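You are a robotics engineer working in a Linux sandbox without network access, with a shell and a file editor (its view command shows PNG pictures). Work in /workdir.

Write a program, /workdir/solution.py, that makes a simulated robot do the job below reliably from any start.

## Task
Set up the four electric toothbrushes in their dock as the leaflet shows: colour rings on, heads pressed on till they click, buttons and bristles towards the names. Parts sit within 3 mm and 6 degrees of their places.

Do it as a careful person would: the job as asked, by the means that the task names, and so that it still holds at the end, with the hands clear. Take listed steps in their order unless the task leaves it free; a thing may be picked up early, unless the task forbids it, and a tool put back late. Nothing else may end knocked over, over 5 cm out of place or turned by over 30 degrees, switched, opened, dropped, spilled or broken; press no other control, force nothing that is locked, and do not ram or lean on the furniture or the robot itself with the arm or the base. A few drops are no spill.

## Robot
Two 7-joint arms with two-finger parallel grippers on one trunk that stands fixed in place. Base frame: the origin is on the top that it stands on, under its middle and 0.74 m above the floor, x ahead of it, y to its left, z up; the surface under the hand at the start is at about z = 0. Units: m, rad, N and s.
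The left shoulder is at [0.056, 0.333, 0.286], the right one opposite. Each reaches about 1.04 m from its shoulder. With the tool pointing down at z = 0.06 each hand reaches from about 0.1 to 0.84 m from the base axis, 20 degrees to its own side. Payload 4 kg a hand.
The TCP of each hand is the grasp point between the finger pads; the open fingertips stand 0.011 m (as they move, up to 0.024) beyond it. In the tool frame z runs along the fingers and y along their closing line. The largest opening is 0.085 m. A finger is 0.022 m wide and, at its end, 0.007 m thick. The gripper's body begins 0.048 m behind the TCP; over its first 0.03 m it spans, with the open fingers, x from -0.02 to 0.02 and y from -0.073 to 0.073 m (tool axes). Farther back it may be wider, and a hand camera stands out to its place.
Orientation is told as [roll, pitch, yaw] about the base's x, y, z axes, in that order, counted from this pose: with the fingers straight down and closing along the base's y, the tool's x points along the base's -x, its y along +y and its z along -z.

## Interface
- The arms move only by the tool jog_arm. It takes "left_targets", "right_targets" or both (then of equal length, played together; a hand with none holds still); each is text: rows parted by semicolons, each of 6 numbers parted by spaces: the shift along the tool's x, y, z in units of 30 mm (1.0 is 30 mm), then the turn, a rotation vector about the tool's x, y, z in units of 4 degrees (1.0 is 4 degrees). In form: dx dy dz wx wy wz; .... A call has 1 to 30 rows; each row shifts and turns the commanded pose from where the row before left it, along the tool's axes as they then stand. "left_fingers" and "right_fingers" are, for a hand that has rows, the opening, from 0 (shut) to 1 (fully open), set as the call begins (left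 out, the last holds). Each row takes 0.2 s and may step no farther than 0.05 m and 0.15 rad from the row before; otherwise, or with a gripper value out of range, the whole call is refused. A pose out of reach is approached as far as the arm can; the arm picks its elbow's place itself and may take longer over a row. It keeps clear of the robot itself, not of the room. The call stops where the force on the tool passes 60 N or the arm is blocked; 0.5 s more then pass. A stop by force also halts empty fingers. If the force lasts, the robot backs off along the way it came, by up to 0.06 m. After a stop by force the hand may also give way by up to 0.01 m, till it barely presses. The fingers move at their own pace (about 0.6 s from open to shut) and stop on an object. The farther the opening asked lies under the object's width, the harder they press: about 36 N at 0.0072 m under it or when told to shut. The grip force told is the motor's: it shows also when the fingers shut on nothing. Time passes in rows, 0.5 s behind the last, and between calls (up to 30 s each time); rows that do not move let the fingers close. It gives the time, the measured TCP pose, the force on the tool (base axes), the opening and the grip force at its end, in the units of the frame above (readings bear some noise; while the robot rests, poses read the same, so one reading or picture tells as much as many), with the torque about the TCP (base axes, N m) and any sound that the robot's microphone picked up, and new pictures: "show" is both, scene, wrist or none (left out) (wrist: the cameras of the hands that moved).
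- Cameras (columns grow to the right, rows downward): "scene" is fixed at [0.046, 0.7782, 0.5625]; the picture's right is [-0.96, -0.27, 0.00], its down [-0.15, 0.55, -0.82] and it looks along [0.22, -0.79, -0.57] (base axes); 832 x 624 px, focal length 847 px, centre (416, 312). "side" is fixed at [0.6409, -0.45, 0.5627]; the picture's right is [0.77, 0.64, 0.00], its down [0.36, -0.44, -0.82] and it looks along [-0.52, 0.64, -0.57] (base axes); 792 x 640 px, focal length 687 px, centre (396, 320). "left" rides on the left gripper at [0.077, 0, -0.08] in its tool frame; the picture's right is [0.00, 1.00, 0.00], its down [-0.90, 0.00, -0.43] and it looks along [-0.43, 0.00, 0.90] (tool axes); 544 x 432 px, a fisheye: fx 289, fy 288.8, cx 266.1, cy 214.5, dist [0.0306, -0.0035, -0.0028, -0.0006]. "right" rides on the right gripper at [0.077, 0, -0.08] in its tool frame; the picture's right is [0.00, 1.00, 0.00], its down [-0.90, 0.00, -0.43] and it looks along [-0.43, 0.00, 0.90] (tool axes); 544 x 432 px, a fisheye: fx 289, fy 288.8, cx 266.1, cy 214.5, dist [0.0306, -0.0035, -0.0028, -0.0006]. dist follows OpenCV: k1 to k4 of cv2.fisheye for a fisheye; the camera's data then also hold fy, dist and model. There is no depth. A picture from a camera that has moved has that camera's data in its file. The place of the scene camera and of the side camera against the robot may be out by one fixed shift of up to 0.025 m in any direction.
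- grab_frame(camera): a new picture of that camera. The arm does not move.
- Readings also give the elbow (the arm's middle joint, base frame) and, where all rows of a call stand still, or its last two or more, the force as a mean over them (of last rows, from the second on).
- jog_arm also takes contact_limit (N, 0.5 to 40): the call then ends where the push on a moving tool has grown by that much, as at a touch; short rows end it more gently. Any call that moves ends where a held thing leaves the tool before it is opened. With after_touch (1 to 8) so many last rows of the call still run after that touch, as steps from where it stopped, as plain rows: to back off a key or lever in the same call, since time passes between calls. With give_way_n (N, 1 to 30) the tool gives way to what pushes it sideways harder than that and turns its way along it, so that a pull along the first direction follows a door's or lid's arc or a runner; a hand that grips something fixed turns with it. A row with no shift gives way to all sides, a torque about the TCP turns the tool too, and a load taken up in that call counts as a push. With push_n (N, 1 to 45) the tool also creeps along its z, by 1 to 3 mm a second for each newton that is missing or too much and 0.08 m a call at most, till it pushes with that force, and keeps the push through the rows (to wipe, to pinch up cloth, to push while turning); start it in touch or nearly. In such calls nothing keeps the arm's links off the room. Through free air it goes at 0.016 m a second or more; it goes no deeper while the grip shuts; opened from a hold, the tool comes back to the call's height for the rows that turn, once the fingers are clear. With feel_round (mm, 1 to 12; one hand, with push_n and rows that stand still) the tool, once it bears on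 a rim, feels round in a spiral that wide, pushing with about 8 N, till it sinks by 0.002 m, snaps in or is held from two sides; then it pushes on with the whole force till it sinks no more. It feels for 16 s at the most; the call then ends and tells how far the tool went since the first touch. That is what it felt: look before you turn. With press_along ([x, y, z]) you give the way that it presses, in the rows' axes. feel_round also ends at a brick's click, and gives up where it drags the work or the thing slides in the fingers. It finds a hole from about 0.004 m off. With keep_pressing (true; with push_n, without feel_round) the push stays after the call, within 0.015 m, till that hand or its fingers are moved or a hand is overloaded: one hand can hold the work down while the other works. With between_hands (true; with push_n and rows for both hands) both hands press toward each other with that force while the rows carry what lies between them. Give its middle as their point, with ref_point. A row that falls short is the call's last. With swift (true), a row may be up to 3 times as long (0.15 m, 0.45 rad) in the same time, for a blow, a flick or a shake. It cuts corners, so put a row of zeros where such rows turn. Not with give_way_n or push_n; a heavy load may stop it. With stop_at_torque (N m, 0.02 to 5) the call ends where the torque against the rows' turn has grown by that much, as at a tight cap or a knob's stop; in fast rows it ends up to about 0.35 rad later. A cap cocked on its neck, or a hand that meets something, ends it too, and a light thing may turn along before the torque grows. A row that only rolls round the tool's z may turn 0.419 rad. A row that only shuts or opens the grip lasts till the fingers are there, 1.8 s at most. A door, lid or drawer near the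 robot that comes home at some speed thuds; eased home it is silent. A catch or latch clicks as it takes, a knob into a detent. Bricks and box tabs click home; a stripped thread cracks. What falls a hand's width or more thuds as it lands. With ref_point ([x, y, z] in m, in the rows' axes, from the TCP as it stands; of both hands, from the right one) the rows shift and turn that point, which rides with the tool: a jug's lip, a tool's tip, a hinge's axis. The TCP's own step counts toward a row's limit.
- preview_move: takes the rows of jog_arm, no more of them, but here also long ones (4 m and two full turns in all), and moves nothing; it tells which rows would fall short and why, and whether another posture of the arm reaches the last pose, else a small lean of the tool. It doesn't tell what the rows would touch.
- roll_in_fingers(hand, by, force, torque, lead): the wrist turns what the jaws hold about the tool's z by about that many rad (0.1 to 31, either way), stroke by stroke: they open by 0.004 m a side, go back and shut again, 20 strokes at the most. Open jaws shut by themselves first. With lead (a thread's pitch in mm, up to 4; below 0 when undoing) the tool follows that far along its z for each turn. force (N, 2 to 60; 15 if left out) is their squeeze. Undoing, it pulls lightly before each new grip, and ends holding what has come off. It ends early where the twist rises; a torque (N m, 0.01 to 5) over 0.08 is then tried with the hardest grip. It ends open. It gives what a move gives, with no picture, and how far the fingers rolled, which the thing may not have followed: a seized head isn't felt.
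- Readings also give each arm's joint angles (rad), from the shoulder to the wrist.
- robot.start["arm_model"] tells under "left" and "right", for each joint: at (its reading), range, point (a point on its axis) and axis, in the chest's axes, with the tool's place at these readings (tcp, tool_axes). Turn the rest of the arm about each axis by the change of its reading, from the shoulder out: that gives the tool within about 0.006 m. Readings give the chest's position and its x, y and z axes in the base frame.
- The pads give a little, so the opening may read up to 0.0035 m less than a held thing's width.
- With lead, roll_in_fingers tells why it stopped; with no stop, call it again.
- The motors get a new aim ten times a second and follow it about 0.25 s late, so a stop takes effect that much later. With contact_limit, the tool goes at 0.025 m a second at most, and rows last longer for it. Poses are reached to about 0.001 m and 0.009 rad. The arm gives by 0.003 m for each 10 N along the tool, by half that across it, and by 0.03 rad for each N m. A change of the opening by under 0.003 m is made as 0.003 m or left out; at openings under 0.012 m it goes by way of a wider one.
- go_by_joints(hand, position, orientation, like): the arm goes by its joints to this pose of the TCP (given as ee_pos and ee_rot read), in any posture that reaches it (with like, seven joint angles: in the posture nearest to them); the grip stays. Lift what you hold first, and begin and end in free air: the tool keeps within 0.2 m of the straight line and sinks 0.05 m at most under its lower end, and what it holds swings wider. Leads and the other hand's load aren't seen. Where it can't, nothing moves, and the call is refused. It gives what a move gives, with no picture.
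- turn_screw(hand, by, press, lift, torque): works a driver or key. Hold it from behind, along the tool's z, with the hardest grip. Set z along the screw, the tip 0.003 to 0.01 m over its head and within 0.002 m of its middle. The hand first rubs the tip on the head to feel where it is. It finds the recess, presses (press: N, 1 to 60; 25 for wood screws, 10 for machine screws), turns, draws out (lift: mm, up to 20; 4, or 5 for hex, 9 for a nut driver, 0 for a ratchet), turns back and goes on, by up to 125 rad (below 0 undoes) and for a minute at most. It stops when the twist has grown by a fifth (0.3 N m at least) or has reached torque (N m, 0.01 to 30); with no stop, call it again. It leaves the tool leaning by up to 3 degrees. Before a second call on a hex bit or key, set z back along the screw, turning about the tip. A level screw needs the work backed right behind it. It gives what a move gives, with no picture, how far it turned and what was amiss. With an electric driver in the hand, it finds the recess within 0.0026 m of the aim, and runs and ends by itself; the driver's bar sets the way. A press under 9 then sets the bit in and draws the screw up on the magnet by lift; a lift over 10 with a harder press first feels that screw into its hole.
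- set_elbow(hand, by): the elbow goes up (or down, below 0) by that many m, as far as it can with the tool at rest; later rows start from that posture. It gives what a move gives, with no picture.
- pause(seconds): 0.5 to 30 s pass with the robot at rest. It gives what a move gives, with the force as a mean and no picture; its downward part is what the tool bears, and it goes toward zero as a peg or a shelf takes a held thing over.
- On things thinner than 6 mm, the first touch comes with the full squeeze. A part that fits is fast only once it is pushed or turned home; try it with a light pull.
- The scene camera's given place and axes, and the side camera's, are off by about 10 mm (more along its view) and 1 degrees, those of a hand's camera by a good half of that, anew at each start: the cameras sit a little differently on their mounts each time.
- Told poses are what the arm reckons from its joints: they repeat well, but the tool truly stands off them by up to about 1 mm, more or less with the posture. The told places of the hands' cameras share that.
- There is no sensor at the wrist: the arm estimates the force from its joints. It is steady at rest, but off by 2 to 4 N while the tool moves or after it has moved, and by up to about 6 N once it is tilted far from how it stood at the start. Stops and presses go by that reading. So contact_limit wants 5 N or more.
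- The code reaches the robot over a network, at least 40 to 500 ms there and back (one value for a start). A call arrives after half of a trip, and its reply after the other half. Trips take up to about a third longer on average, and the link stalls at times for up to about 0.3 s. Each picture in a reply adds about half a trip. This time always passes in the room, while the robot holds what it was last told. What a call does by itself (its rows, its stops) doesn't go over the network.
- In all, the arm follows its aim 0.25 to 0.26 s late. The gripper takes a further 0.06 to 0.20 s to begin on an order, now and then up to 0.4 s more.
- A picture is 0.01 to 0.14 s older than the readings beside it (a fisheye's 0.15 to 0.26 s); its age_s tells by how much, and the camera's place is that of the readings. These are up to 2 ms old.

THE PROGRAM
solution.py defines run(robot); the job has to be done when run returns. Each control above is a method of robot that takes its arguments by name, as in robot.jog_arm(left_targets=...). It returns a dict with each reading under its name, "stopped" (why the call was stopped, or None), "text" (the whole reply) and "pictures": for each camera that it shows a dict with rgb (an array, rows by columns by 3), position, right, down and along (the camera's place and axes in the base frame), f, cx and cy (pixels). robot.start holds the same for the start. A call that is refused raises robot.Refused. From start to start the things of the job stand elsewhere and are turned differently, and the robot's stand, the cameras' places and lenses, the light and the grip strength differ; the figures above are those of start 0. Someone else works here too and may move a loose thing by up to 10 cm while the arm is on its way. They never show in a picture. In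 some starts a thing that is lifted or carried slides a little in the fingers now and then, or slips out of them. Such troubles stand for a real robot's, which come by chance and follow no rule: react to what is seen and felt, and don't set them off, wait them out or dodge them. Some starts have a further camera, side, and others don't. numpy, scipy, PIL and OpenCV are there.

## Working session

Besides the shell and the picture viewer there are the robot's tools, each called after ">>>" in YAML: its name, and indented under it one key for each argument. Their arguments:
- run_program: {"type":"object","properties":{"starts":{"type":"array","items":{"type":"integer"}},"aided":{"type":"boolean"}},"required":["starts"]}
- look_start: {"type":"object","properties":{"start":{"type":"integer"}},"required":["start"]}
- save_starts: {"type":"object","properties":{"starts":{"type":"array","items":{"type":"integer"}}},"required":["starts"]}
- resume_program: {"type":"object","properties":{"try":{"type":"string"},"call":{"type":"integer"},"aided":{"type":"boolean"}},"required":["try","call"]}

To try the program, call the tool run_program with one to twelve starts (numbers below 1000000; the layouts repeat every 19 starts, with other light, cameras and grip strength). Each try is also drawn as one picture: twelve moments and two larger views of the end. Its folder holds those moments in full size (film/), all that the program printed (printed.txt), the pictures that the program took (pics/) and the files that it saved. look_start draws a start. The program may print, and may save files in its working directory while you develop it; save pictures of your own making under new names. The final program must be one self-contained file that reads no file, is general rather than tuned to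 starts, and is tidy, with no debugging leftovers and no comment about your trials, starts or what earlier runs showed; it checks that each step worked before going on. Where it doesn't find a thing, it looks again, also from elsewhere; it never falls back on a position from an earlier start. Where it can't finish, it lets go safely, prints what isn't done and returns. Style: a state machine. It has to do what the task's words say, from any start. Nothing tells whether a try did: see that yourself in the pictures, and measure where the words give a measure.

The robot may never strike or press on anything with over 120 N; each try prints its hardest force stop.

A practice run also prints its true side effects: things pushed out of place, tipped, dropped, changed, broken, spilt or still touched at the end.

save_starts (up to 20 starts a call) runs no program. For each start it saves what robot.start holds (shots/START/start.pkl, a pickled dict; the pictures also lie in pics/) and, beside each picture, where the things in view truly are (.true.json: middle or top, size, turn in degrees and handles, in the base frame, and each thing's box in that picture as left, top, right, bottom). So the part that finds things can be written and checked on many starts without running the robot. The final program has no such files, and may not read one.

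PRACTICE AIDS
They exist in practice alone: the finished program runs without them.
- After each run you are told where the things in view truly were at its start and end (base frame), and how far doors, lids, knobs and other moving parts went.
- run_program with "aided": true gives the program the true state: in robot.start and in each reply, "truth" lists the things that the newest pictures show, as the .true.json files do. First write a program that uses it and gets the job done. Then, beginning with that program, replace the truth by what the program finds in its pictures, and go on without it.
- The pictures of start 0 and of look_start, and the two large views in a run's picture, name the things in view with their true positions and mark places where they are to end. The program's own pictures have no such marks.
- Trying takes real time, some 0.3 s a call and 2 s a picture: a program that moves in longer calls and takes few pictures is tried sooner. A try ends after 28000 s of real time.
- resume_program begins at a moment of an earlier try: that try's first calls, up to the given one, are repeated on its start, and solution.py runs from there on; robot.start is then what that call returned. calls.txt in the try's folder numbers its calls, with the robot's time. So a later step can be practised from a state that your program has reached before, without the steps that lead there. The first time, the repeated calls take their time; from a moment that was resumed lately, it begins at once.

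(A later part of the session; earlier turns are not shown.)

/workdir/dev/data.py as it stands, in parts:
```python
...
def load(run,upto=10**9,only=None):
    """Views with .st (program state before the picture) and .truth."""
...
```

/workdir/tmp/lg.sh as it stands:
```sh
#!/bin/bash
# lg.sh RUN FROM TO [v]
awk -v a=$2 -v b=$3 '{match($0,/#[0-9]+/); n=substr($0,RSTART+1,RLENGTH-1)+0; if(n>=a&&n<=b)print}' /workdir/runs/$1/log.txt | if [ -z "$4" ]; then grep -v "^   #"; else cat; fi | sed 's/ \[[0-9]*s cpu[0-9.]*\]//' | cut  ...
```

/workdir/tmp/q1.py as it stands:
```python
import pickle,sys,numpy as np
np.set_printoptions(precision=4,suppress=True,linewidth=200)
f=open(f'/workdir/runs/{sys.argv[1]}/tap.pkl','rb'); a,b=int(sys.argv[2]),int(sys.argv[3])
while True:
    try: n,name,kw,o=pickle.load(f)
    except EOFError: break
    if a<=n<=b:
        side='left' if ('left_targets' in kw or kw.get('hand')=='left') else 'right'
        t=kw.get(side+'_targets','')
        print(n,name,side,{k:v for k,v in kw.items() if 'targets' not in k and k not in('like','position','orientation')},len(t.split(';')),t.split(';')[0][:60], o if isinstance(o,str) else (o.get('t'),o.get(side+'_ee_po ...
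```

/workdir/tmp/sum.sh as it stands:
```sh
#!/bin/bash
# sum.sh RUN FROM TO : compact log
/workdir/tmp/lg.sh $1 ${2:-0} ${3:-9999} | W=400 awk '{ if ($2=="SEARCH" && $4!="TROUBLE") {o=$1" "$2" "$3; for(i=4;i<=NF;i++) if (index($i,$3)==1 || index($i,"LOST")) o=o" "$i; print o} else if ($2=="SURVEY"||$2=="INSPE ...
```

>>> run_program:
  starts: [77,78,79,80,81]
  aided: true

```text
start 77: the program ran to its end; ended at 1375 s after 633 calls; force stops 0; side effects: none; picture: runs/028_start77/film.png
truly, at the start (base frame, m): toothbrush dock middle [0.18, 0.149, 0.017], turned -171.0 degrees; black toothbrush handle middle [0.122, 0.25, 0.085], turned -93.0 degrees; red brush ring middle [0.352, -0.232, 0.004], turned 35.0 degrees; white toothbrush handle middle [0.279, 0.266, 0.085], turned -104.0 degrees; purple brush ring middle [0.163, -0.034, 0.004], turned 107.0 degrees; pink toothbrush handle middle [0.206, 0.303, 0.085], turned -52.0 degrees; yellow brush ring middle [0.151, -0.298, 0.004], turned 59.0 degrees; green toothbrush handle middle [0.188, 0.407, 0.085], turned -72.0 degrees; blue brush ring middle [0.171, 0.004, 0.004], turned -53.0 degrees; fresh brush head middle [0.226, -0.08, 0.05], turned -84.0 degrees; fresh brush head middle [0.231, -0.12, 0.05], turned -84.0 degrees; fresh brush head middle [0.235, -0.16, 0.05], turned -84.0 degrees; fresh brush head middle [0.239, -0.2, 0.05], turned -84.0 degrees; leaflet middle [0.534, 0.027, 0.133], turned -72.0 degrees; snake plant middle [0.645, -0.44, 0.25], turned -90.0 degrees; tenth socket switch middle [0.809, -0.335, 0.287], turned to 7.0 degrees (shut -7.0, open 7.0)
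truly, at the end (base frame, m): toothbrush dock middle [0.18, 0.149, 0.017], turned -171.0 degrees; black toothbrush handle middle [0.27, 0.154, 0.105], turned -172.0 degrees; red brush ring middle [0.269, 0.154, 0.164], turned -150.0 degrees; white toothbrush handle middle [0.21, 0.146, 0.105], turned -173.0 degrees; purple brush ring middle [0.211, 0.146, 0.164], turned -142.0 degrees; pink toothbrush handle middle [0.151, 0.138, 0.105], turned -170.0 degrees; yellow brush ring middle [0.151, 0.138, 0.164], turned 22.0 degrees; green toothbrush handle middle [0.092, 0.128, 0.105], turned -170.0 degrees; blue brush ring middle [0.092, 0.127, 0.164], turned 30.0 degrees; fresh brush head middle [0.092, 0.129, 0.207], turned -170.0 degrees; fresh brush head middle [0.377, -0.15, 0.007], turned 14.0 degrees; fresh brush head middle [0.269, 0.156, 0.206], turned -172.0 degrees; fresh brush head middle [0.21, 0.147, 0.206], turned -171.0 degrees
truly, parts that move: tenth socket switch turns from -7 (shut) to 7 (open) degrees: 7 at the start, 7 to 7 on the way, 7 at the end
#133 Trouble in INSERT: the green handle has left the fingers
#295 Trouble in INSERT: the blue ring has left the fingers
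#407 Trouble in INSERT: the head of the pink brush has left the fingers
Not done: head of the pink brush
1649s cpu 187 calls 633

start 78: the program ran to its end; ended at 1594 s after 714 calls; force stops 0; side effects: none; picture: runs/028_start78/film.png
truly, at the start (base frame, m): toothbrush dock middle [0.35, -0.286, 0.017], turned -45.0 degrees; black toothbrush handle middle [0.327, -0.13, 0.085], turned -29.0 degrees; red brush ring middle [0.434, -0.241, 0.004], turned 143.0 degrees; white toothbrush handle middle [0.172, -0.132, 0.085], turned -83.0 degrees; purple brush ring middle [0.26, -0.313, 0.004], turned -149.0 degrees; pink toothbrush handle middle [0.257, -0.138, 0.085], turned 25.0 degrees; yellow brush ring middle [0.381, -0.539, 0.004], turned -177.0 degrees; green toothbrush handle middle [0.247, -0.04, 0.085], turned -73.0 degrees; blue brush ring middle [0.469, -0.562, 0.004], turned -111.0 degrees; fresh brush head middle [0.495, -0.414, 0.05], turned -59.0 degrees; fresh brush head middle [0.515, -0.448, 0.05], turned -59.0 degrees; fresh brush head middle [0.536, -0.483, 0.05], turned -59.0 degrees; fresh brush head middle [0.556, -0.517, 0.05], turned -59.0 degrees; leaflet middle [0.604, -0.154, 0.133], turned -42.0 degrees; brush head holder middle [0.527, -0.465, 0.014], turned -59.0 degrees
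truly, at the end (base frame, m): toothbrush dock middle [0.35, -0.286, 0.017], turned -45.0 degrees; black toothbrush handle middle [0.292, -0.217, 0.105], turned -45.0 degrees; red brush ring middle [0.292, -0.217, 0.164], turned 118.0 degrees; white toothbrush handle middle [0.334, -0.26, 0.105], turned -44.0 degrees; purple brush ring middle [0.334, -0.26, 0.164], turned 106.0 degrees; pink toothbrush handle middle [0.377, -0.302, 0.105], turned -44.0 degrees; yellow brush ring middle [0.378, -0.301, 0.164], turned -130.0 degrees; green toothbrush handle middle [0.419, -0.344, 0.105], turned -43.0 degrees; blue brush ring middle [0.42, -0.344, 0.164], turned -79.0 degrees; fresh brush head middle [0.291, -0.219, 0.207], turned -45.0 degrees; fresh brush head middle [0.333, -0.261, 0.207], turned -45.0 degrees; fresh brush head middle [0.376, -0.303, 0.207], turned -43.0 degrees; fresh brush head middle [0.418, -0.346, 0.208], turned -43.0 degrees
#122 Trouble in INSERT: the white handle has left the fingers
#210 Trouble in CARRY: the white handle cannot be put down as it is held
#420 Trouble in GRASP: something is not where it was
#441 Trouble in INSERT: the red ring has left the fingers
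#555 Trouble in INSERT: the head of the black brush has left the fingers
All four toothbrushes are set up.
1851s cpu 213 calls 714

start 79: the program ran to its end; ended at 2036 s after 698 calls; force stops 2, the hardest at 76 N; side effects: none; picture: runs/028_start79/film.png
truly, at the start (base frame, m): toothbrush dock middle [0.243, 0.067, 0.017], turned -91.0 degrees; black toothbrush handle middle [0.158, 0.314, 0.085], turned -93.0 degrees; red brush ring middle [0.329, -0.252, 0.004], turned 130.0 degrees; white toothbrush handle middle [0.313, 0.23, 0.085], turned -126.0 degrees; purple brush ring middle [0.34, 0.164, 0.004], turned -16.0 degrees; pink toothbrush handle middle [0.145, 0.203, 0.085], turned -28.0 degrees; yellow brush ring middle [0.321, -0.008, 0.004], turned -123.0 degrees; green toothbrush handle middle [0.223, 0.352, 0.085], turned -82.0 degrees; blue brush ring middle [0.41, -0.357, 0.004], turned 147.0 degrees; fresh brush head middle [0.212, -0.187, 0.05], turned -115.0 degrees; fresh brush head middle [0.195, -0.223, 0.05], turned -115.0 degrees; fresh brush head middle [0.178, -0.26, 0.05], turned -115.0 degrees; fresh brush head middle [0.162, -0.296, 0.05], turned -115.0 degrees; leaflet middle [0.55, 0.005, 0.133], turned -103.0 degrees; snake plant middle [0.645, -0.49, 0.25], turned -90.0 degrees; brush head holder middle [0.189, -0.242, 0.014], turned -115.0 degrees
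truly, at the end (base frame, m): toothbrush dock middle [0.243, 0.067, 0.017], turned -91.0 degrees; black toothbrush handle middle [0.253, 0.158, 0.105], turned -90.0 degrees; red brush ring middle [0.252, 0.157, 0.164], turned 99.0 degrees; white toothbrush handle middle [0.252, 0.098, 0.105], turned -8.0 degrees; purple brush ring middle [0.252, 0.098, 0.164], turned 22.0 degrees; pink toothbrush handle middle [0.251, 0.037, 0.105], turned -91.0 degrees; yellow brush ring middle [0.251, 0.037, 0.164], turned 177.0 degrees; green toothbrush handle middle [0.25, -0.023, 0.105], turned -90.0 degrees; blue brush ring middle [0.251, -0.023, 0.164], turned -84.0 degrees; fresh brush head middle [0.248, -0.022, 0.207], turned -93.0 degrees; fresh brush head middle [0.25, 0.098, 0.206], turned -92.0 degrees; fresh brush head middle [0.249, 0.037, 0.207], turned -88.0 degrees; fresh brush head middle [0.251, 0.158, 0.207], turned -92.0 degrees
truly, parts that move: ninth socket switch turns from -7 (shut) to 7 (open) degrees: -7 at the start, -7 to -7 on the way, -7 at the end; tenth socket switch turns from -7 (shut) to 7 (open) degrees: 7 at the start, 7 to 7 on the way, 7 at the end
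#75 Trouble in INSERT: the white handle has left the fingers
#167 Trouble in INSERT: the red ring has left the fingers
#189 Trouble in GRASP: stopped in row 10 (right hand): the force on the tool passed its limit at 76 N (the readings are from after the stop); the commanded pose is now the measured one
#200 Trouble in GRASP: the red ring is not plain to see
#310 Trouble in CARRY: stopped (left hand): the held thing left the tool; the commanded pose is now the measured one
#329 Trouble in GRASP: the hand met something on its way down to the blue ring
#340 Trouble in GRASP: the blue ring is not plain to see
#366 Trouble in SEARCH: the arm did not get where it was sent
#415 Trouble in GRASP: stopped in row 15 (right hand): the force on the tool passed its limit at 72 N (the readings are from after the stop); the commanded pose is now the measured one
#464 Trouble in INSERT: the head of the white brush has left the fingers
All four toothbrushes are set up.
2263s cpu 318 calls 698

start 80: the program ran to its end; ended at 1578 s after 635 calls; force stops 0; side effects: none; picture: runs/028_start80/film.png
truly, at the start (base frame, m): toothbrush dock middle [0.169, 0.035, 0.017], turned 108.0 degrees; black toothbrush handle middle [0.197, 0.34, 0.085], turned -77.0 degrees; red brush ring middle [0.363, -0.048, 0.004], turned -35.0 degrees; white toothbrush handle middle [0.324, 0.177, 0.085], turned -96.0 degrees; purple brush ring middle [0.307, -0.08, 0.004], turned 144.0 degrees; pink toothbrush handle middle [0.159, 0.261, 0.085], turned -74.0 degrees; yellow brush ring middle [0.037, -0.09, 0.004], turned -7.0 degrees; green toothbrush handle middle [0.233, 0.23, 0.085], turned -84.0 degrees; blue brush ring middle [0.185, -0.197, 0.004], turned 22.0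 degrees; fresh brush head middle [0.291, -0.154, 0.05], turned -67.0 degrees; fresh brush head middle [0.307, -0.191, 0.05], turned -67.0 degrees; fresh brush head middle [0.323, -0.227, 0.05], turned -67.0 degrees; fresh brush head middle [0.339, -0.264, 0.05], turned -67.0 degrees; leaflet middle [0.55, 0.059, 0.133], turned -100.0 degrees; snake plant middle [0.645, -0.49, 0.25], turned -90.0 degrees; tenth socket switch middle [0.809, -0.385, 0.287], turned to 7.0 degrees (shut -7.0, open 7.0)
truly, at the end (base frame, m): toothbrush dock middle [0.169, 0.035, 0.017], turned 108.0 degrees; black toothbrush handle middle [0.189, -0.052, 0.105], turned 108.0 degrees; red brush ring middle [0.189, -0.052, 0.164], turned -63.0 degrees; white toothbrush handle middle [0.17, 0.004, 0.105], turned 108.0 degrees; purple brush ring middle [0.171, 0.004, 0.164], turned 163.0 degrees; pink toothbrush handle middle [0.153, 0.061, 0.105], turned 104.0 degrees; yellow brush ring middle [0.152, 0.061, 0.164], turned -35.0 degrees; green toothbrush handle middle [0.133, 0.119, 0.105], turned 108.0 degrees; blue brush ring middle [0.133, 0.119, 0.164], turned 126.0 degrees; fresh brush head middle [0.191, -0.052, 0.206], turned 110.0 degrees; fresh brush head middle [0.172, 0.004, 0.207], turned 108.0 degrees; fresh brush head middle [0.155, 0.062, 0.206], turned 108.0 degrees; fresh brush head middle [0.135, 0.119, 0.206], turned 109.0 degrees
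truly, parts that move: tenth socket switch turns from -7 (shut) to 7 (open) degrees: 7 at the start, 7 to 7 on the way, 7 at the end; ninth socket switch turns from -7 (shut) to 7 (open) degrees: -7 at the start, -7 to -7 on the way, -7 at the end
#119 Trouble in INSERT: the green handle has left the fingers
#337 Trouble in INSERT: the blue ring has left the fingers
#364 Trouble in SWEEP: no clear way for the arm
#366 Trouble in SWEEP: no clear way for the arm
#464 Trouble in INSERT: the head of the black brush has left the fingers
All four toothbrushes are set up.
1886s cpu 203 calls 635

start 81: the program ran to its end; ended at 3387 s after 757 calls; force stops 0; side effects: none; picture: runs/028_start81/film.png
truly, at the start (base frame, m): toothbrush dock middle [0.191, 0.235, 0.017], turned -84.0 degrees; black toothbrush handle middle [0.051, 0.504, 0.085], turned -44.0 degrees; red brush ring middle [0.07, 0.039, 0.004], turned 69.0 degrees; white toothbrush handle middle [0.319, 0.317, 0.085], turned -118.0 degrees; purple brush ring middle [0.074, 0.181, 0.004], turned 77.0 degrees; pink toothbrush handle middle [0.132, 0.459, 0.085], turned -74.0 degrees; yellow brush ring middle [0.094, -0.134, 0.004], turned 113.0 degrees; green toothbrush handle middle [0.229, 0.492, 0.085], turned -120.0 degrees; blue brush ring middle [-0.043, 0.21, 0.004], turned -86.0 degrees; fresh brush head middle [0.22, 0.051, 0.05], turned -111.0 degrees; fresh brush head middle [0.206, 0.014, 0.05], turned -111.0 degrees; fresh brush head middle [0.192, -0.023, 0.05], turned -111.0 degrees; fresh brush head middle [0.178, -0.061, 0.05], turned -111.0 degrees; leaflet middle [0.47, 0.36, 0.133], turned -94.0 degrees; ninth socket switch middle [0.709, -0.155, 0.287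], turned to -7.0 degrees (shut -7.0, open 7.0); brush head holder middle [0.201, -0.005, 0.014], turned -111.0 degrees
truly, at the end (base frame, m): toothbrush dock middle [0.191, 0.235, 0.017], turned -84.0 degrees; black toothbrush handle middle [0.19, 0.325, 0.105], turned -83.0 degrees; red brush ring middle [0.053, 0.037, 0.004], turned 69.0 degrees; white toothbrush handle middle [0.195, 0.266, 0.105], turned -82.0 degrees; purple brush ring middle [0.195, 0.266, 0.164], turned 74.0 degrees; pink toothbrush handle middle [0.203, 0.207, 0.105], turned -83.0 degrees; yellow brush ring middle [0.203, 0.207, 0.164], turned -17.0 degrees; green toothbrush handle middle [0.21, 0.147, 0.105], turned -86.0 degrees; blue brush ring middle [0.21, 0.147, 0.164], turned -110.0 degrees; fresh brush head middle [0.22, 0.051, 0.05], turned -111.0 degrees; fresh brush head middle [0.206, 0.014, 0.05], turned -111.0 degrees; fresh brush head middle [0.192, -0.023, 0.05], turned -111.0 degrees; fresh brush head middle [0.178, -0.061, 0.05], turned -111.0 degrees
truly, parts that move: ninth socket switch turns from -7 (shut) to 7 (open) degrees: -7 at the start, -7 to -7 on the way, -7 at the end; hobby room window sash turns from 0 (shut) to 80 (open) degrees: 0 at the start, 0 to 0 on the way, 0 at the end; tenth socket switch turns from -7 (shut) to 7 (open) degrees: 7 at the start, 7 to 7 on the way, 7 at the end
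#75 Trouble in INSERT: the white handle has left the fingers
#220 Trouble in INSERT: the purple ring has left the fingers
Not done: red ring, head of the black brush, head of the white brush, head of the pink brush, head of the green brush
3930s cpu 1584 calls 757
```

```bash
cd /workdir/tmp; tail -1 o1.txt; echo 81; W=170 ./sum.sh 028_start81 140 760 | cut -c1-200; grep -h "SURVEY" ../runs/028_start81/log.txt | cut -c1-170
```

```text
ok/lost/wrong by views [[104, 0, 13], [93, 2, 6], [60, 1, 4]] slowest 43.6s
81
gap 1.1; REL (0,-0,-1,-1°)
#167-170 INSPECT Ha0; #170-172 INSPECT Ha1; #172-174 INSPECT Ha1; #174-176 INSPECT Ha1; #176-176 Ha1 right c3.2 p15 ; gap 0.8; REL (2,-0,-1,-1°)
#200-203 INSPECT Ha1; #203-203 Ri1 right c1.0 p15 ; #217-220 INSERT Ri1 TROUBLE the purple ring has left the fingers
#223-226 SEARCH Ri1 Ri1(1,0,-1)
#226-226 Ri2 right c2.6 p30 ; gap 0.2; REL (0,-0,-1)
#255-255 Ri3 right c1.4 p15 ; gap 0.7; REL (1,-0,-1)
#279-279 Ri0 right c13.1 p15 ; #279-288 SWEEP Ri0 stroke [-32.6  -5.    0. ]
#288-291 SEARCH Ri0 Ri0(2,-0,0)
#291-314 SEARCH Ri0 Ri0(1,-1,-0)
#314-336 SEARCH Ri0 Ri0(1,-1,0)
#336-358 SEARCH Ri0 Ri0LOST
#358-380 SURVEY Ri0; #380-401 SEARCH Ri0 Ri0(2,-1,-0)
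#401-425 SEARCH Ri0 Ri0(2,-1,-0)
#425-448 SEARCH Ri0 Ri0LOST
#448-473 SURVEY Ri0; #473-495 SEARCH Ri0 Ri0(0,-0,0)
#495-516 SEARCH Ri0 Ri0(0,-0,0)
#516-538 SEARCH Ri0 Ri0LOST
#538-561 SURVEY Ri0; #561-567 SEARCH Ri0 Ri0(0,0,0)
#567-589 SEARCH Ri0 Ri0(0,0,-0)
#589-613 SEARCH Ri0 Ri0LOST
#613-638 SURVEY Ri0; #638-640 SEARCH Ri0 Ri0(0,1,0)
#640-661 SEARCH Ri0 Ri0(0,-0,-0)
#661-683 SEARCH Ri0 Ri0(0,-0,-0)
#683-706 SEARCH Ri0 Ri0LOST
#706-728 SURVEY Ri0; #728-734 SEARCH Ri0 Ri0(1,0,0)
#734-755 SEARCH Ri0 Ri0(0,0,-0)
#0-24 SURVEY - Ha0(-2,1,-0,44°) Ha1(-1,1,0,118°) Ha2(-1,1,-0,74°) Ha3(-1,1,-0,120°) Ri0(-0,-1,-0) Ri1(-0,-2,-0) Ri2(2,2,-0) Ri3(1,-0,-0) He0(-0,-0,0,-0°) He1(0,0,0,-5°) H
#358-380 SURVEY Ri0 Ha0(-0,1,-1,-1°) Ha1(1,0,-1,-2°) Ha2(-1,1,-1,-0°) Ha3(0,-0,-1,0°) Ri0(1,-2,-0) Ri1(0,1,-1) Ri2(-1,1,-1) Ri3(1,-0,-1) He0(-0,-0,0,-0°) He1(0,0,0,-5°) H
#448-473 SURVEY Ri0 Ha0(-0,1,-1,-1°) Ha1(1,0,-1,-2°) Ha2(-1,1,-1,-0°) Ha3(0,-0,-1,0°) Ri0(0,1,-0) Ri1(0,1,-1) Ri2(-1,1,-1) Ri3(1,-0,-1) He0(-0,-0,0,-0°) He1(0,0,0,-5°) He
#538-561 SURVEY Ri0 Ha0(-0,1,-1,-1°) Ha1(1,0,-1,-2°) Ha2(-1,1,-1,-0°) Ha3(0,-0,-1,0°) Ri0(0,-2,-0) Ri1(0,1,-1) Ri2(-1,1,-1) Ri3(1,-0,-1) He0(-0,-0,0,-0°) He1(0,0,0,-5°) H
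#613-638 SURVEY Ri0 Ha0(-0,1,-1,-1°) Ha1(1,0,-1,-2°) Ha2(-1,1,-1,-0°) Ha3(0,-0,-1,0°) Ri0(-2,-2,-0) Ri1(0,1,-1) Ri2(-1,1,-1) Ri3(1,-0,-1) He0(-0,-0,0,-0°) He1(0,0,0,-5°) 
#706-728 SURVEY Ri0 Ha0(-0,1,-1,-1°) Ha1(1,0,-1,-2°) Ha2(-1,1,-1,-1°) Ha3(0,-0,-1,0°) Ri0(-0,-1,-0) Ri1(0,1,-1) Ri2(-1,1,-1) Ri3(1,-0,-1) He0(-0,-0,0,-0°) He1(0,0,0,-5°) 
```

```bash
cd /workdir/tmp; echo 77; W=170 ./sum.sh 028_start77 400 760 | cut -c1-200; echo 79;  W=170 ./sum.sh 028_start79 60 440 | cut -c1-200
```

```text
77
#404-407 INSERT He2 TROUBLE the head of the pink brush has left the fingers
#409-414 SEARCH He2
#414-414 He3 left c1.2 p0 ; gap 12.7; PRESS True; REL (-1,1,-1,-1°)
#445-445 He2 left c5.3 p30L ; #445-454 SWEEP He2 stroke [-12.6 -87.1   0. ]
#454-459 SEARCH He2
#459-459 He2 left c4.5 p30L ; #459-468 SWEEP He2 stroke [ -6.7 -87.7   0. ]
#468-473 SEARCH He2
#473-473 He2 left c4.3 p30L ; #473-482 SWEEP He2 stroke [ -3.3 -87.9   0. ]
#482-487 SEARCH He2
#487-487 He2 left c2.3 p13L ASIDE; gap 1.8; REL (1,1,6,94°,tilt90/89)
#508-511 SEARCH He2
#511-511 He2 left c0.2 p1L ASIDE; gap -0.7; REL (-1,-2,7,91°,tilt90/90)
#532-535 SEARCH He2
#535-535 He2 left c0.1 p2L ASIDE; gap 0.6; REL (0,0,6,93°,tilt90/89)
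#556-559 SEARCH He2
#559-559 He2 left c0.2 p1L ASIDE; gap -1.0; REL (-1,-2,7,90°,tilt90/91)
#580-583 SEARCH He2
#583-583 He2 left c0.1 p2L ASIDE; gap -1.8; REL (-0,1,7,92°,tilt90/91)
#604-607 SEARCH He2
#607-607 He2 left c0.2 p1L ASIDE; gap -1.0; REL (-0,1,7,92°,tilt90/90)
#628-631 SEARCH He2
79
#72-75 INSERT Ha1 TROUBLE the white handle has left the fingers
#77-80 SEARCH Ha1 Ha1(0,-1,-0,-13°)
#80-80 Ha2 right c1.6 p0 ; gap 1.1; REL (1,-0,-0,-0°)
#101-101 Ha3 right c2.2 p15 ; gap 0.4; REL (1,0,-0,-0°)
#122-125 INSPECT Ha0; #125-127 INSPECT Ha2; #127-127 Ha1 right c0.4 p0 ; gap 0.3; REL (0,-0,-0,0°)
#148-151 INSPECT Ha1; #151-151 Ri0 right c1.2 p15 ; #166-167 INSERT Ri0 TROUBLE the red ring has left the fingers
#170-177 SEARCH Ri0 Ri0(-0,0,0,tilt95/91)
#177-177 Ri0 right c4.2 p36L ; #177-189 GRASP Ri0 TROUBLE stopped in row 10 (right hand): the force on the tool passed it
#191-191 Ri0 left c5.5 p41L ; #191-200 GRASP Ri0 TROUBLE the red ring is not plain to see
#202-230 SEARCH Ri0 Ri0(1,-0,0,tilt95/90)
#230-230 Ri0 left c5.4 p35L ; gap 2.0; REL (2,2,-0)
#254-254 Ri1 left c0.9 p15 ; gap -0.2; REL (0,0,-0)
#276-276 Ri2 left c1.2 p15 ; gap 1.4; REL (2,0,-0)
#297-297 Ri3 left c1.4 p30 ; #309-310 CARRY Ri3 TROUBLE stopped (left hand): the held thing left the tool; the commande
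#313-318 SEARCH Ri3 Ri3(1,1,0,tilt95/76)
#318-318 Ri3 right c6.8 p1L ; #318-329 GRASP Ri3 TROUBLE the hand met something on its way down to the blue ring
#331-331 Ri3 left c7.4 p35L ; #331-340 GRASP Ri3 TROUBLE the blue ring is not plain to see
#342-366 SEARCH Ri3 TROUBLE the arm did not get where it was sent
#368-395 SEARCH Ri3 Ri3(-1,1,-0,tilt95/96)
#395-395 Ri3 right c6.7 p30L ; #395-404 SWEEP Ri3 stroke [-55.1  68.6   0. ]
#404-409 SEARCH Ri3 Ri3(-0,1,2,tilt95/70)
#409-409 Ri3 right c6.9 p5L ; #409-415 GRASP Ri3 TROUBLE stopped in row 15 (right hand): the force on the tool passed it
#417-417 Ri3 right c8.0 p10L ; gap 1.3; 
```

```bash
cd /workdir/tmp; python q1.py 028_start79 180 190 | sed 's/; the commanded pose.*//' | awk '{$3="";print}' | cut -c1-260;  python q1.py 028_start79 411 415 | sed 's/; the commanded pose.*//' | awk '{$3="";print}' | cut -c1-260; python - <<'E'
import pickle
f=open('../runs/028_start79/tap.pkl','rb'); last={}
while True:
    try: n,name,kw,o=pickle.load(f)
    except EOFError: break
    if isinstance(o,dict) and o.get('pictures') and 140<n<440:
        for t in o['truth']:
            if t['name'] in('white toothbrush handle','red brush ring','blue brush ring'):
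                k=(t['centre'],t['yaw'],t['tilt']); p=last.get(t['name'])
                if p is None or (abs(k[1]-p[1])>3 and 'handle' in t['name']) or (max(abs(a-b) for a,b in zip(k[0],p[0]))>0.004 and k[0][2]<0.12): print(n,t['name'][:12],k)
                last[t['name']]=k
E
```

```text
180 jog_arm  {'right_fingers': 0.3764705882352941} 1 0.00000 0.00000 0.00000 0.00000 0.00000 0.00000 (523.3, [0.2924, -0.1101, 0.229], [0.002, 0.623, 0.103], [-0.9, 1.7, -1.2], 0.0319, None)
181 jog_arm  {'show': 'wrist'} 2 0.00000 0.00000 0.00000 0.00000 0.00000 0.00000 (524.8, [0.2925, -0.1101, 0.229], [0.002, 0.623, 0.103], [-1.2, 1.8, -1.2], 0.0319, None)
182 preview_move  {} 5 -0.78127 -0.00645 1.08294 0.09462 -0.19042 -0.11077 (None, None, None, None, None, None)
183 jog_arm  {'show': 'wrist'} 8 -0.66136 -0.00546 0.91596 0.09462 -0.19042 -0.11077 (528.8, [0.2924, -0.1107, 0.0597], [-0.007, 0.558, 0.149], [-1.2, 0.9, 0.0], 0.0319, None)
184 jog_arm  {} 1 0.04361 -0.02752 -0.01939 -0.46075 -1.02320 0.75650 (530.6, [0.2921, -0.112, 0.0605], [-0.002, 0.485, 0.087], [-0.8, 1.7, -1.2], 0.0316, None)
185 jog_arm  {'contact_limit': 9} 7 -0.06843 -0.00008 0.12993 0.00000 0.00000 0.00000 (533.0, [0.2915, -0.1118, 0.0297], [-0.002, 0.489, 0.089], [-0.6, 1.7, 0.0], 0.0316, None)
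186 jog_arm  {'show': 'wrist'} 2 0.00000 0.00000 0.00000 0.00000 0.00000 0.00000 (534.4, [0.2918, -0.1117, 0.03], [-0.002, 0.487, 0.089], [-0.7, 1.5, 0.1], 0.0316, None)
187 jog_arm  {} 30 -0.00186 -0.00143 0.01405 0.02628 -0.42307 -0.04764 (543.1, [0.284, -0.1086, 0.0254], [-0.04, -0.395, 0.211], [-6.9, 3.0, 17.3], 0.0331, None)
188 jog_arm  {} 30 0.00981 -0.00029 0.01033 0.02628 -0.42307 -0.04764 (550.4, [0.2876, -0.0934, 0.0223], [-0.213, -0.908, 0.363], [-6.8, -6.5, 30.1], 0.0295, None)
189 jog_arm  {} 30 0.01415 0.00127 -0.00109 0.02628 -0.42307 -0.04764 (553.3, [0.2857, -0.0899, 0.0302], [-0.264, -0.954, 0.42], [0.3, -2.7, 0.7], 0.0319, 'stopped in row 10 (right hand): the force on the tool passed its limit at 76 N (the readings are from af
190 jog_arm  {} 3 0.00000 0.00000 0.00000 0.00000 0.00000 0.00000 (555.0, [0.2861, -0.0898, 0.0306], [-0.291, -0.99, 0.452], [-0.8, -1.9, 1.5], 0.0319, None)
411 jog_arm  {'right_fingers': 0.3764705882352941} 1 0.00000 0.00000 0.00000 0.00000 0.00000 0.00000 (1322.4, [0.3874, -0.1356, 0.2296], [0.005, 0.079, 1.185], [0.4, 0.7, 0.8], 0.0324, None)
412 jog_arm  {'show': 'wrist'} 2 0.00000 0.00000 0.00000 0.00000 0.00000 0.00000 (1323.8, [0.3874, -0.1356, 0.2297], [0.005, 0.079, 1.185], [0.7, 0.7, 0.8], 0.0324, None)
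413 preview_move  {} 5 -0.10815 -0.01453 1.34816 0.01589 0.04806 -0.00900 (None, None, None, None, None, None)
414 jog_arm  {'show': 'wrist'} 8 -0.09137 -0.01372 1.13199 0.01589 0.04806 -0.00900 (1327.6, [0.3894, -0.1365, 0.0585], [-0.004, 0.096, 1.185], [0.6, -1.1, 1.2], 0.0324, None)
415 jog_arm  {} 22 0.00597 -0.01950 0.04368 0.38261 -1.71134 -0.79731 (1332.9, [0.3735, -0.148, 0.0568], [-1.269, -0.782, 2.772], [-2.1, -1.0, -1.7], 0.0324, 'stopped in row 15 (right hand): the force on the tool passed its limit at 72 N (the readings are from
141 red brush ri ([0.329, -0.252, 0.004], 130.0, 0)
141 white toothb ([0.251, 0.098, 0.295], -92.0, 1)
141 blue brush r ([0.41, -0.357, 0.004], 147.0, 0)
148 white toothb ([0.251, 0.097, 0.105], -92.0, 0)
167 red brush ri ([0.285, -0.111, 0.008], -79.0, 95)
198 red brush ri ([0.283, -0.101, 0.008], -73.0, 95)
316 blue brush r ([0.397, -0.18, 0.008], -53.0, 95)
338 blue brush r ([0.405, -0.181, 0.008], -10.0, 95)
407 blue brush r ([0.388, -0.137, 0.008], -40.0, 95)
```

```bash
cd /workdir && ls && wc -l src/*.py && cat dev/cfg.py && cat dev/stub.py && ls tmp | head -100
```

```text
dev
pics
runs
shots
solution.py
src
src_bak1
src_bak2
src_bak3
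src_bak4
src_bak5
start0
tmp
   135 src/a_head.py
   275 src/b_kin.py
   136 src/c_hand.py
   134 src/d_view.py
   243 src/e_fit.py
   110 src/f_find.py
   316 src/g_parts.py
   577 src/h_scene.py
   494 src/i_job.py
  2420 total
SEED=0; RESUME=0
def drops(rng):
    return sabotage(rng)
def sabotage(rng):
    return [(int(4*k+rng.integers(4)),str(rng.choice(['CARRY','CARRY','CARRY','INSERT']))) for k in range(3)]
import sys
sys.path.insert(0,'/workdir/dev')
from drive import drive
def run(robot): drive(robot)
R.pkl
a.png
a1.png
a2.png
a3.png
b.png
cal.py
e1.py
e10.py
e11.py
e12.py
e13.py
e14.py
e2.py
e3.py
e4.py
ed.py
ep.py
ep_013_start1.pkl
ep_013_start2.pkl
ep_014_start40.pkl
ep_014_start41.pkl
ep_014_start42.pkl
ep_014_start43.pkl
ep_014_start47.pkl
ep_015_start45.pkl
ep_016_start45.pkl
ep_016_start51.pkl
ep_016_start53.pkl
ep_016_start54.pkl
ep_016_start56.pkl
ep_016_start60.pkl
ep_016_start62.pkl
ep_017_start64.pkl
ep_017_start65.pkl
ep_017_start66.pkl
ep_017_start67.pkl
ep_017_start68.pkl
ep_017_start69.pkl
ep_020_start65.pkl
fitdock.py
held_014_start40.pkl
held_014_start41.pkl
held_014_start42.pkl
held_014_start47.pkl
held_015_start45.pkl
held_015_start46.pkl
held_015_start48.pkl
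held_015_start49.pkl
held_015_start50.pkl
held_015_start51.pkl
held_015_start52.pkl
ins_015_start46.pkl
ins_015_start48.pkl
ins_015_start49.pkl
ins_015_start50.pkl
ins_015_start52.pkl
ins_016_start45.pkl
ins_016_start51.pkl
ins_016_start53.pkl
ins_016_start54.pkl
ins_016_start55.pkl
ins_016_start61.pkl
ins_016_start62.pkl
ins_016_start63.pkl
kA
k_new.py
k_old.py
lg.py
lg.sh
loc.pkl
m0.png
m1.png
m2.png
mem.pid
mem.txt
mock.py
mont.py
mount_014_start40.pkl
mount_014_start41.pkl
mount_014_start42.pkl
mount_014_start43.pkl
mount_014_start47.pkl
mount_015_start44.pkl
mount_015_start45.pkl
mount_015_start46.pkl
mount_015_start48.pkl
mount_015_start49.pkl
mount_015_start50.pkl
mount_015_start51.pkl
mount_015_start52.pkl
mounts.pkl
o1.txt
o2.txt
o3.txt
o5.txt
old.py
p1.py
p2.py
p3.py
```

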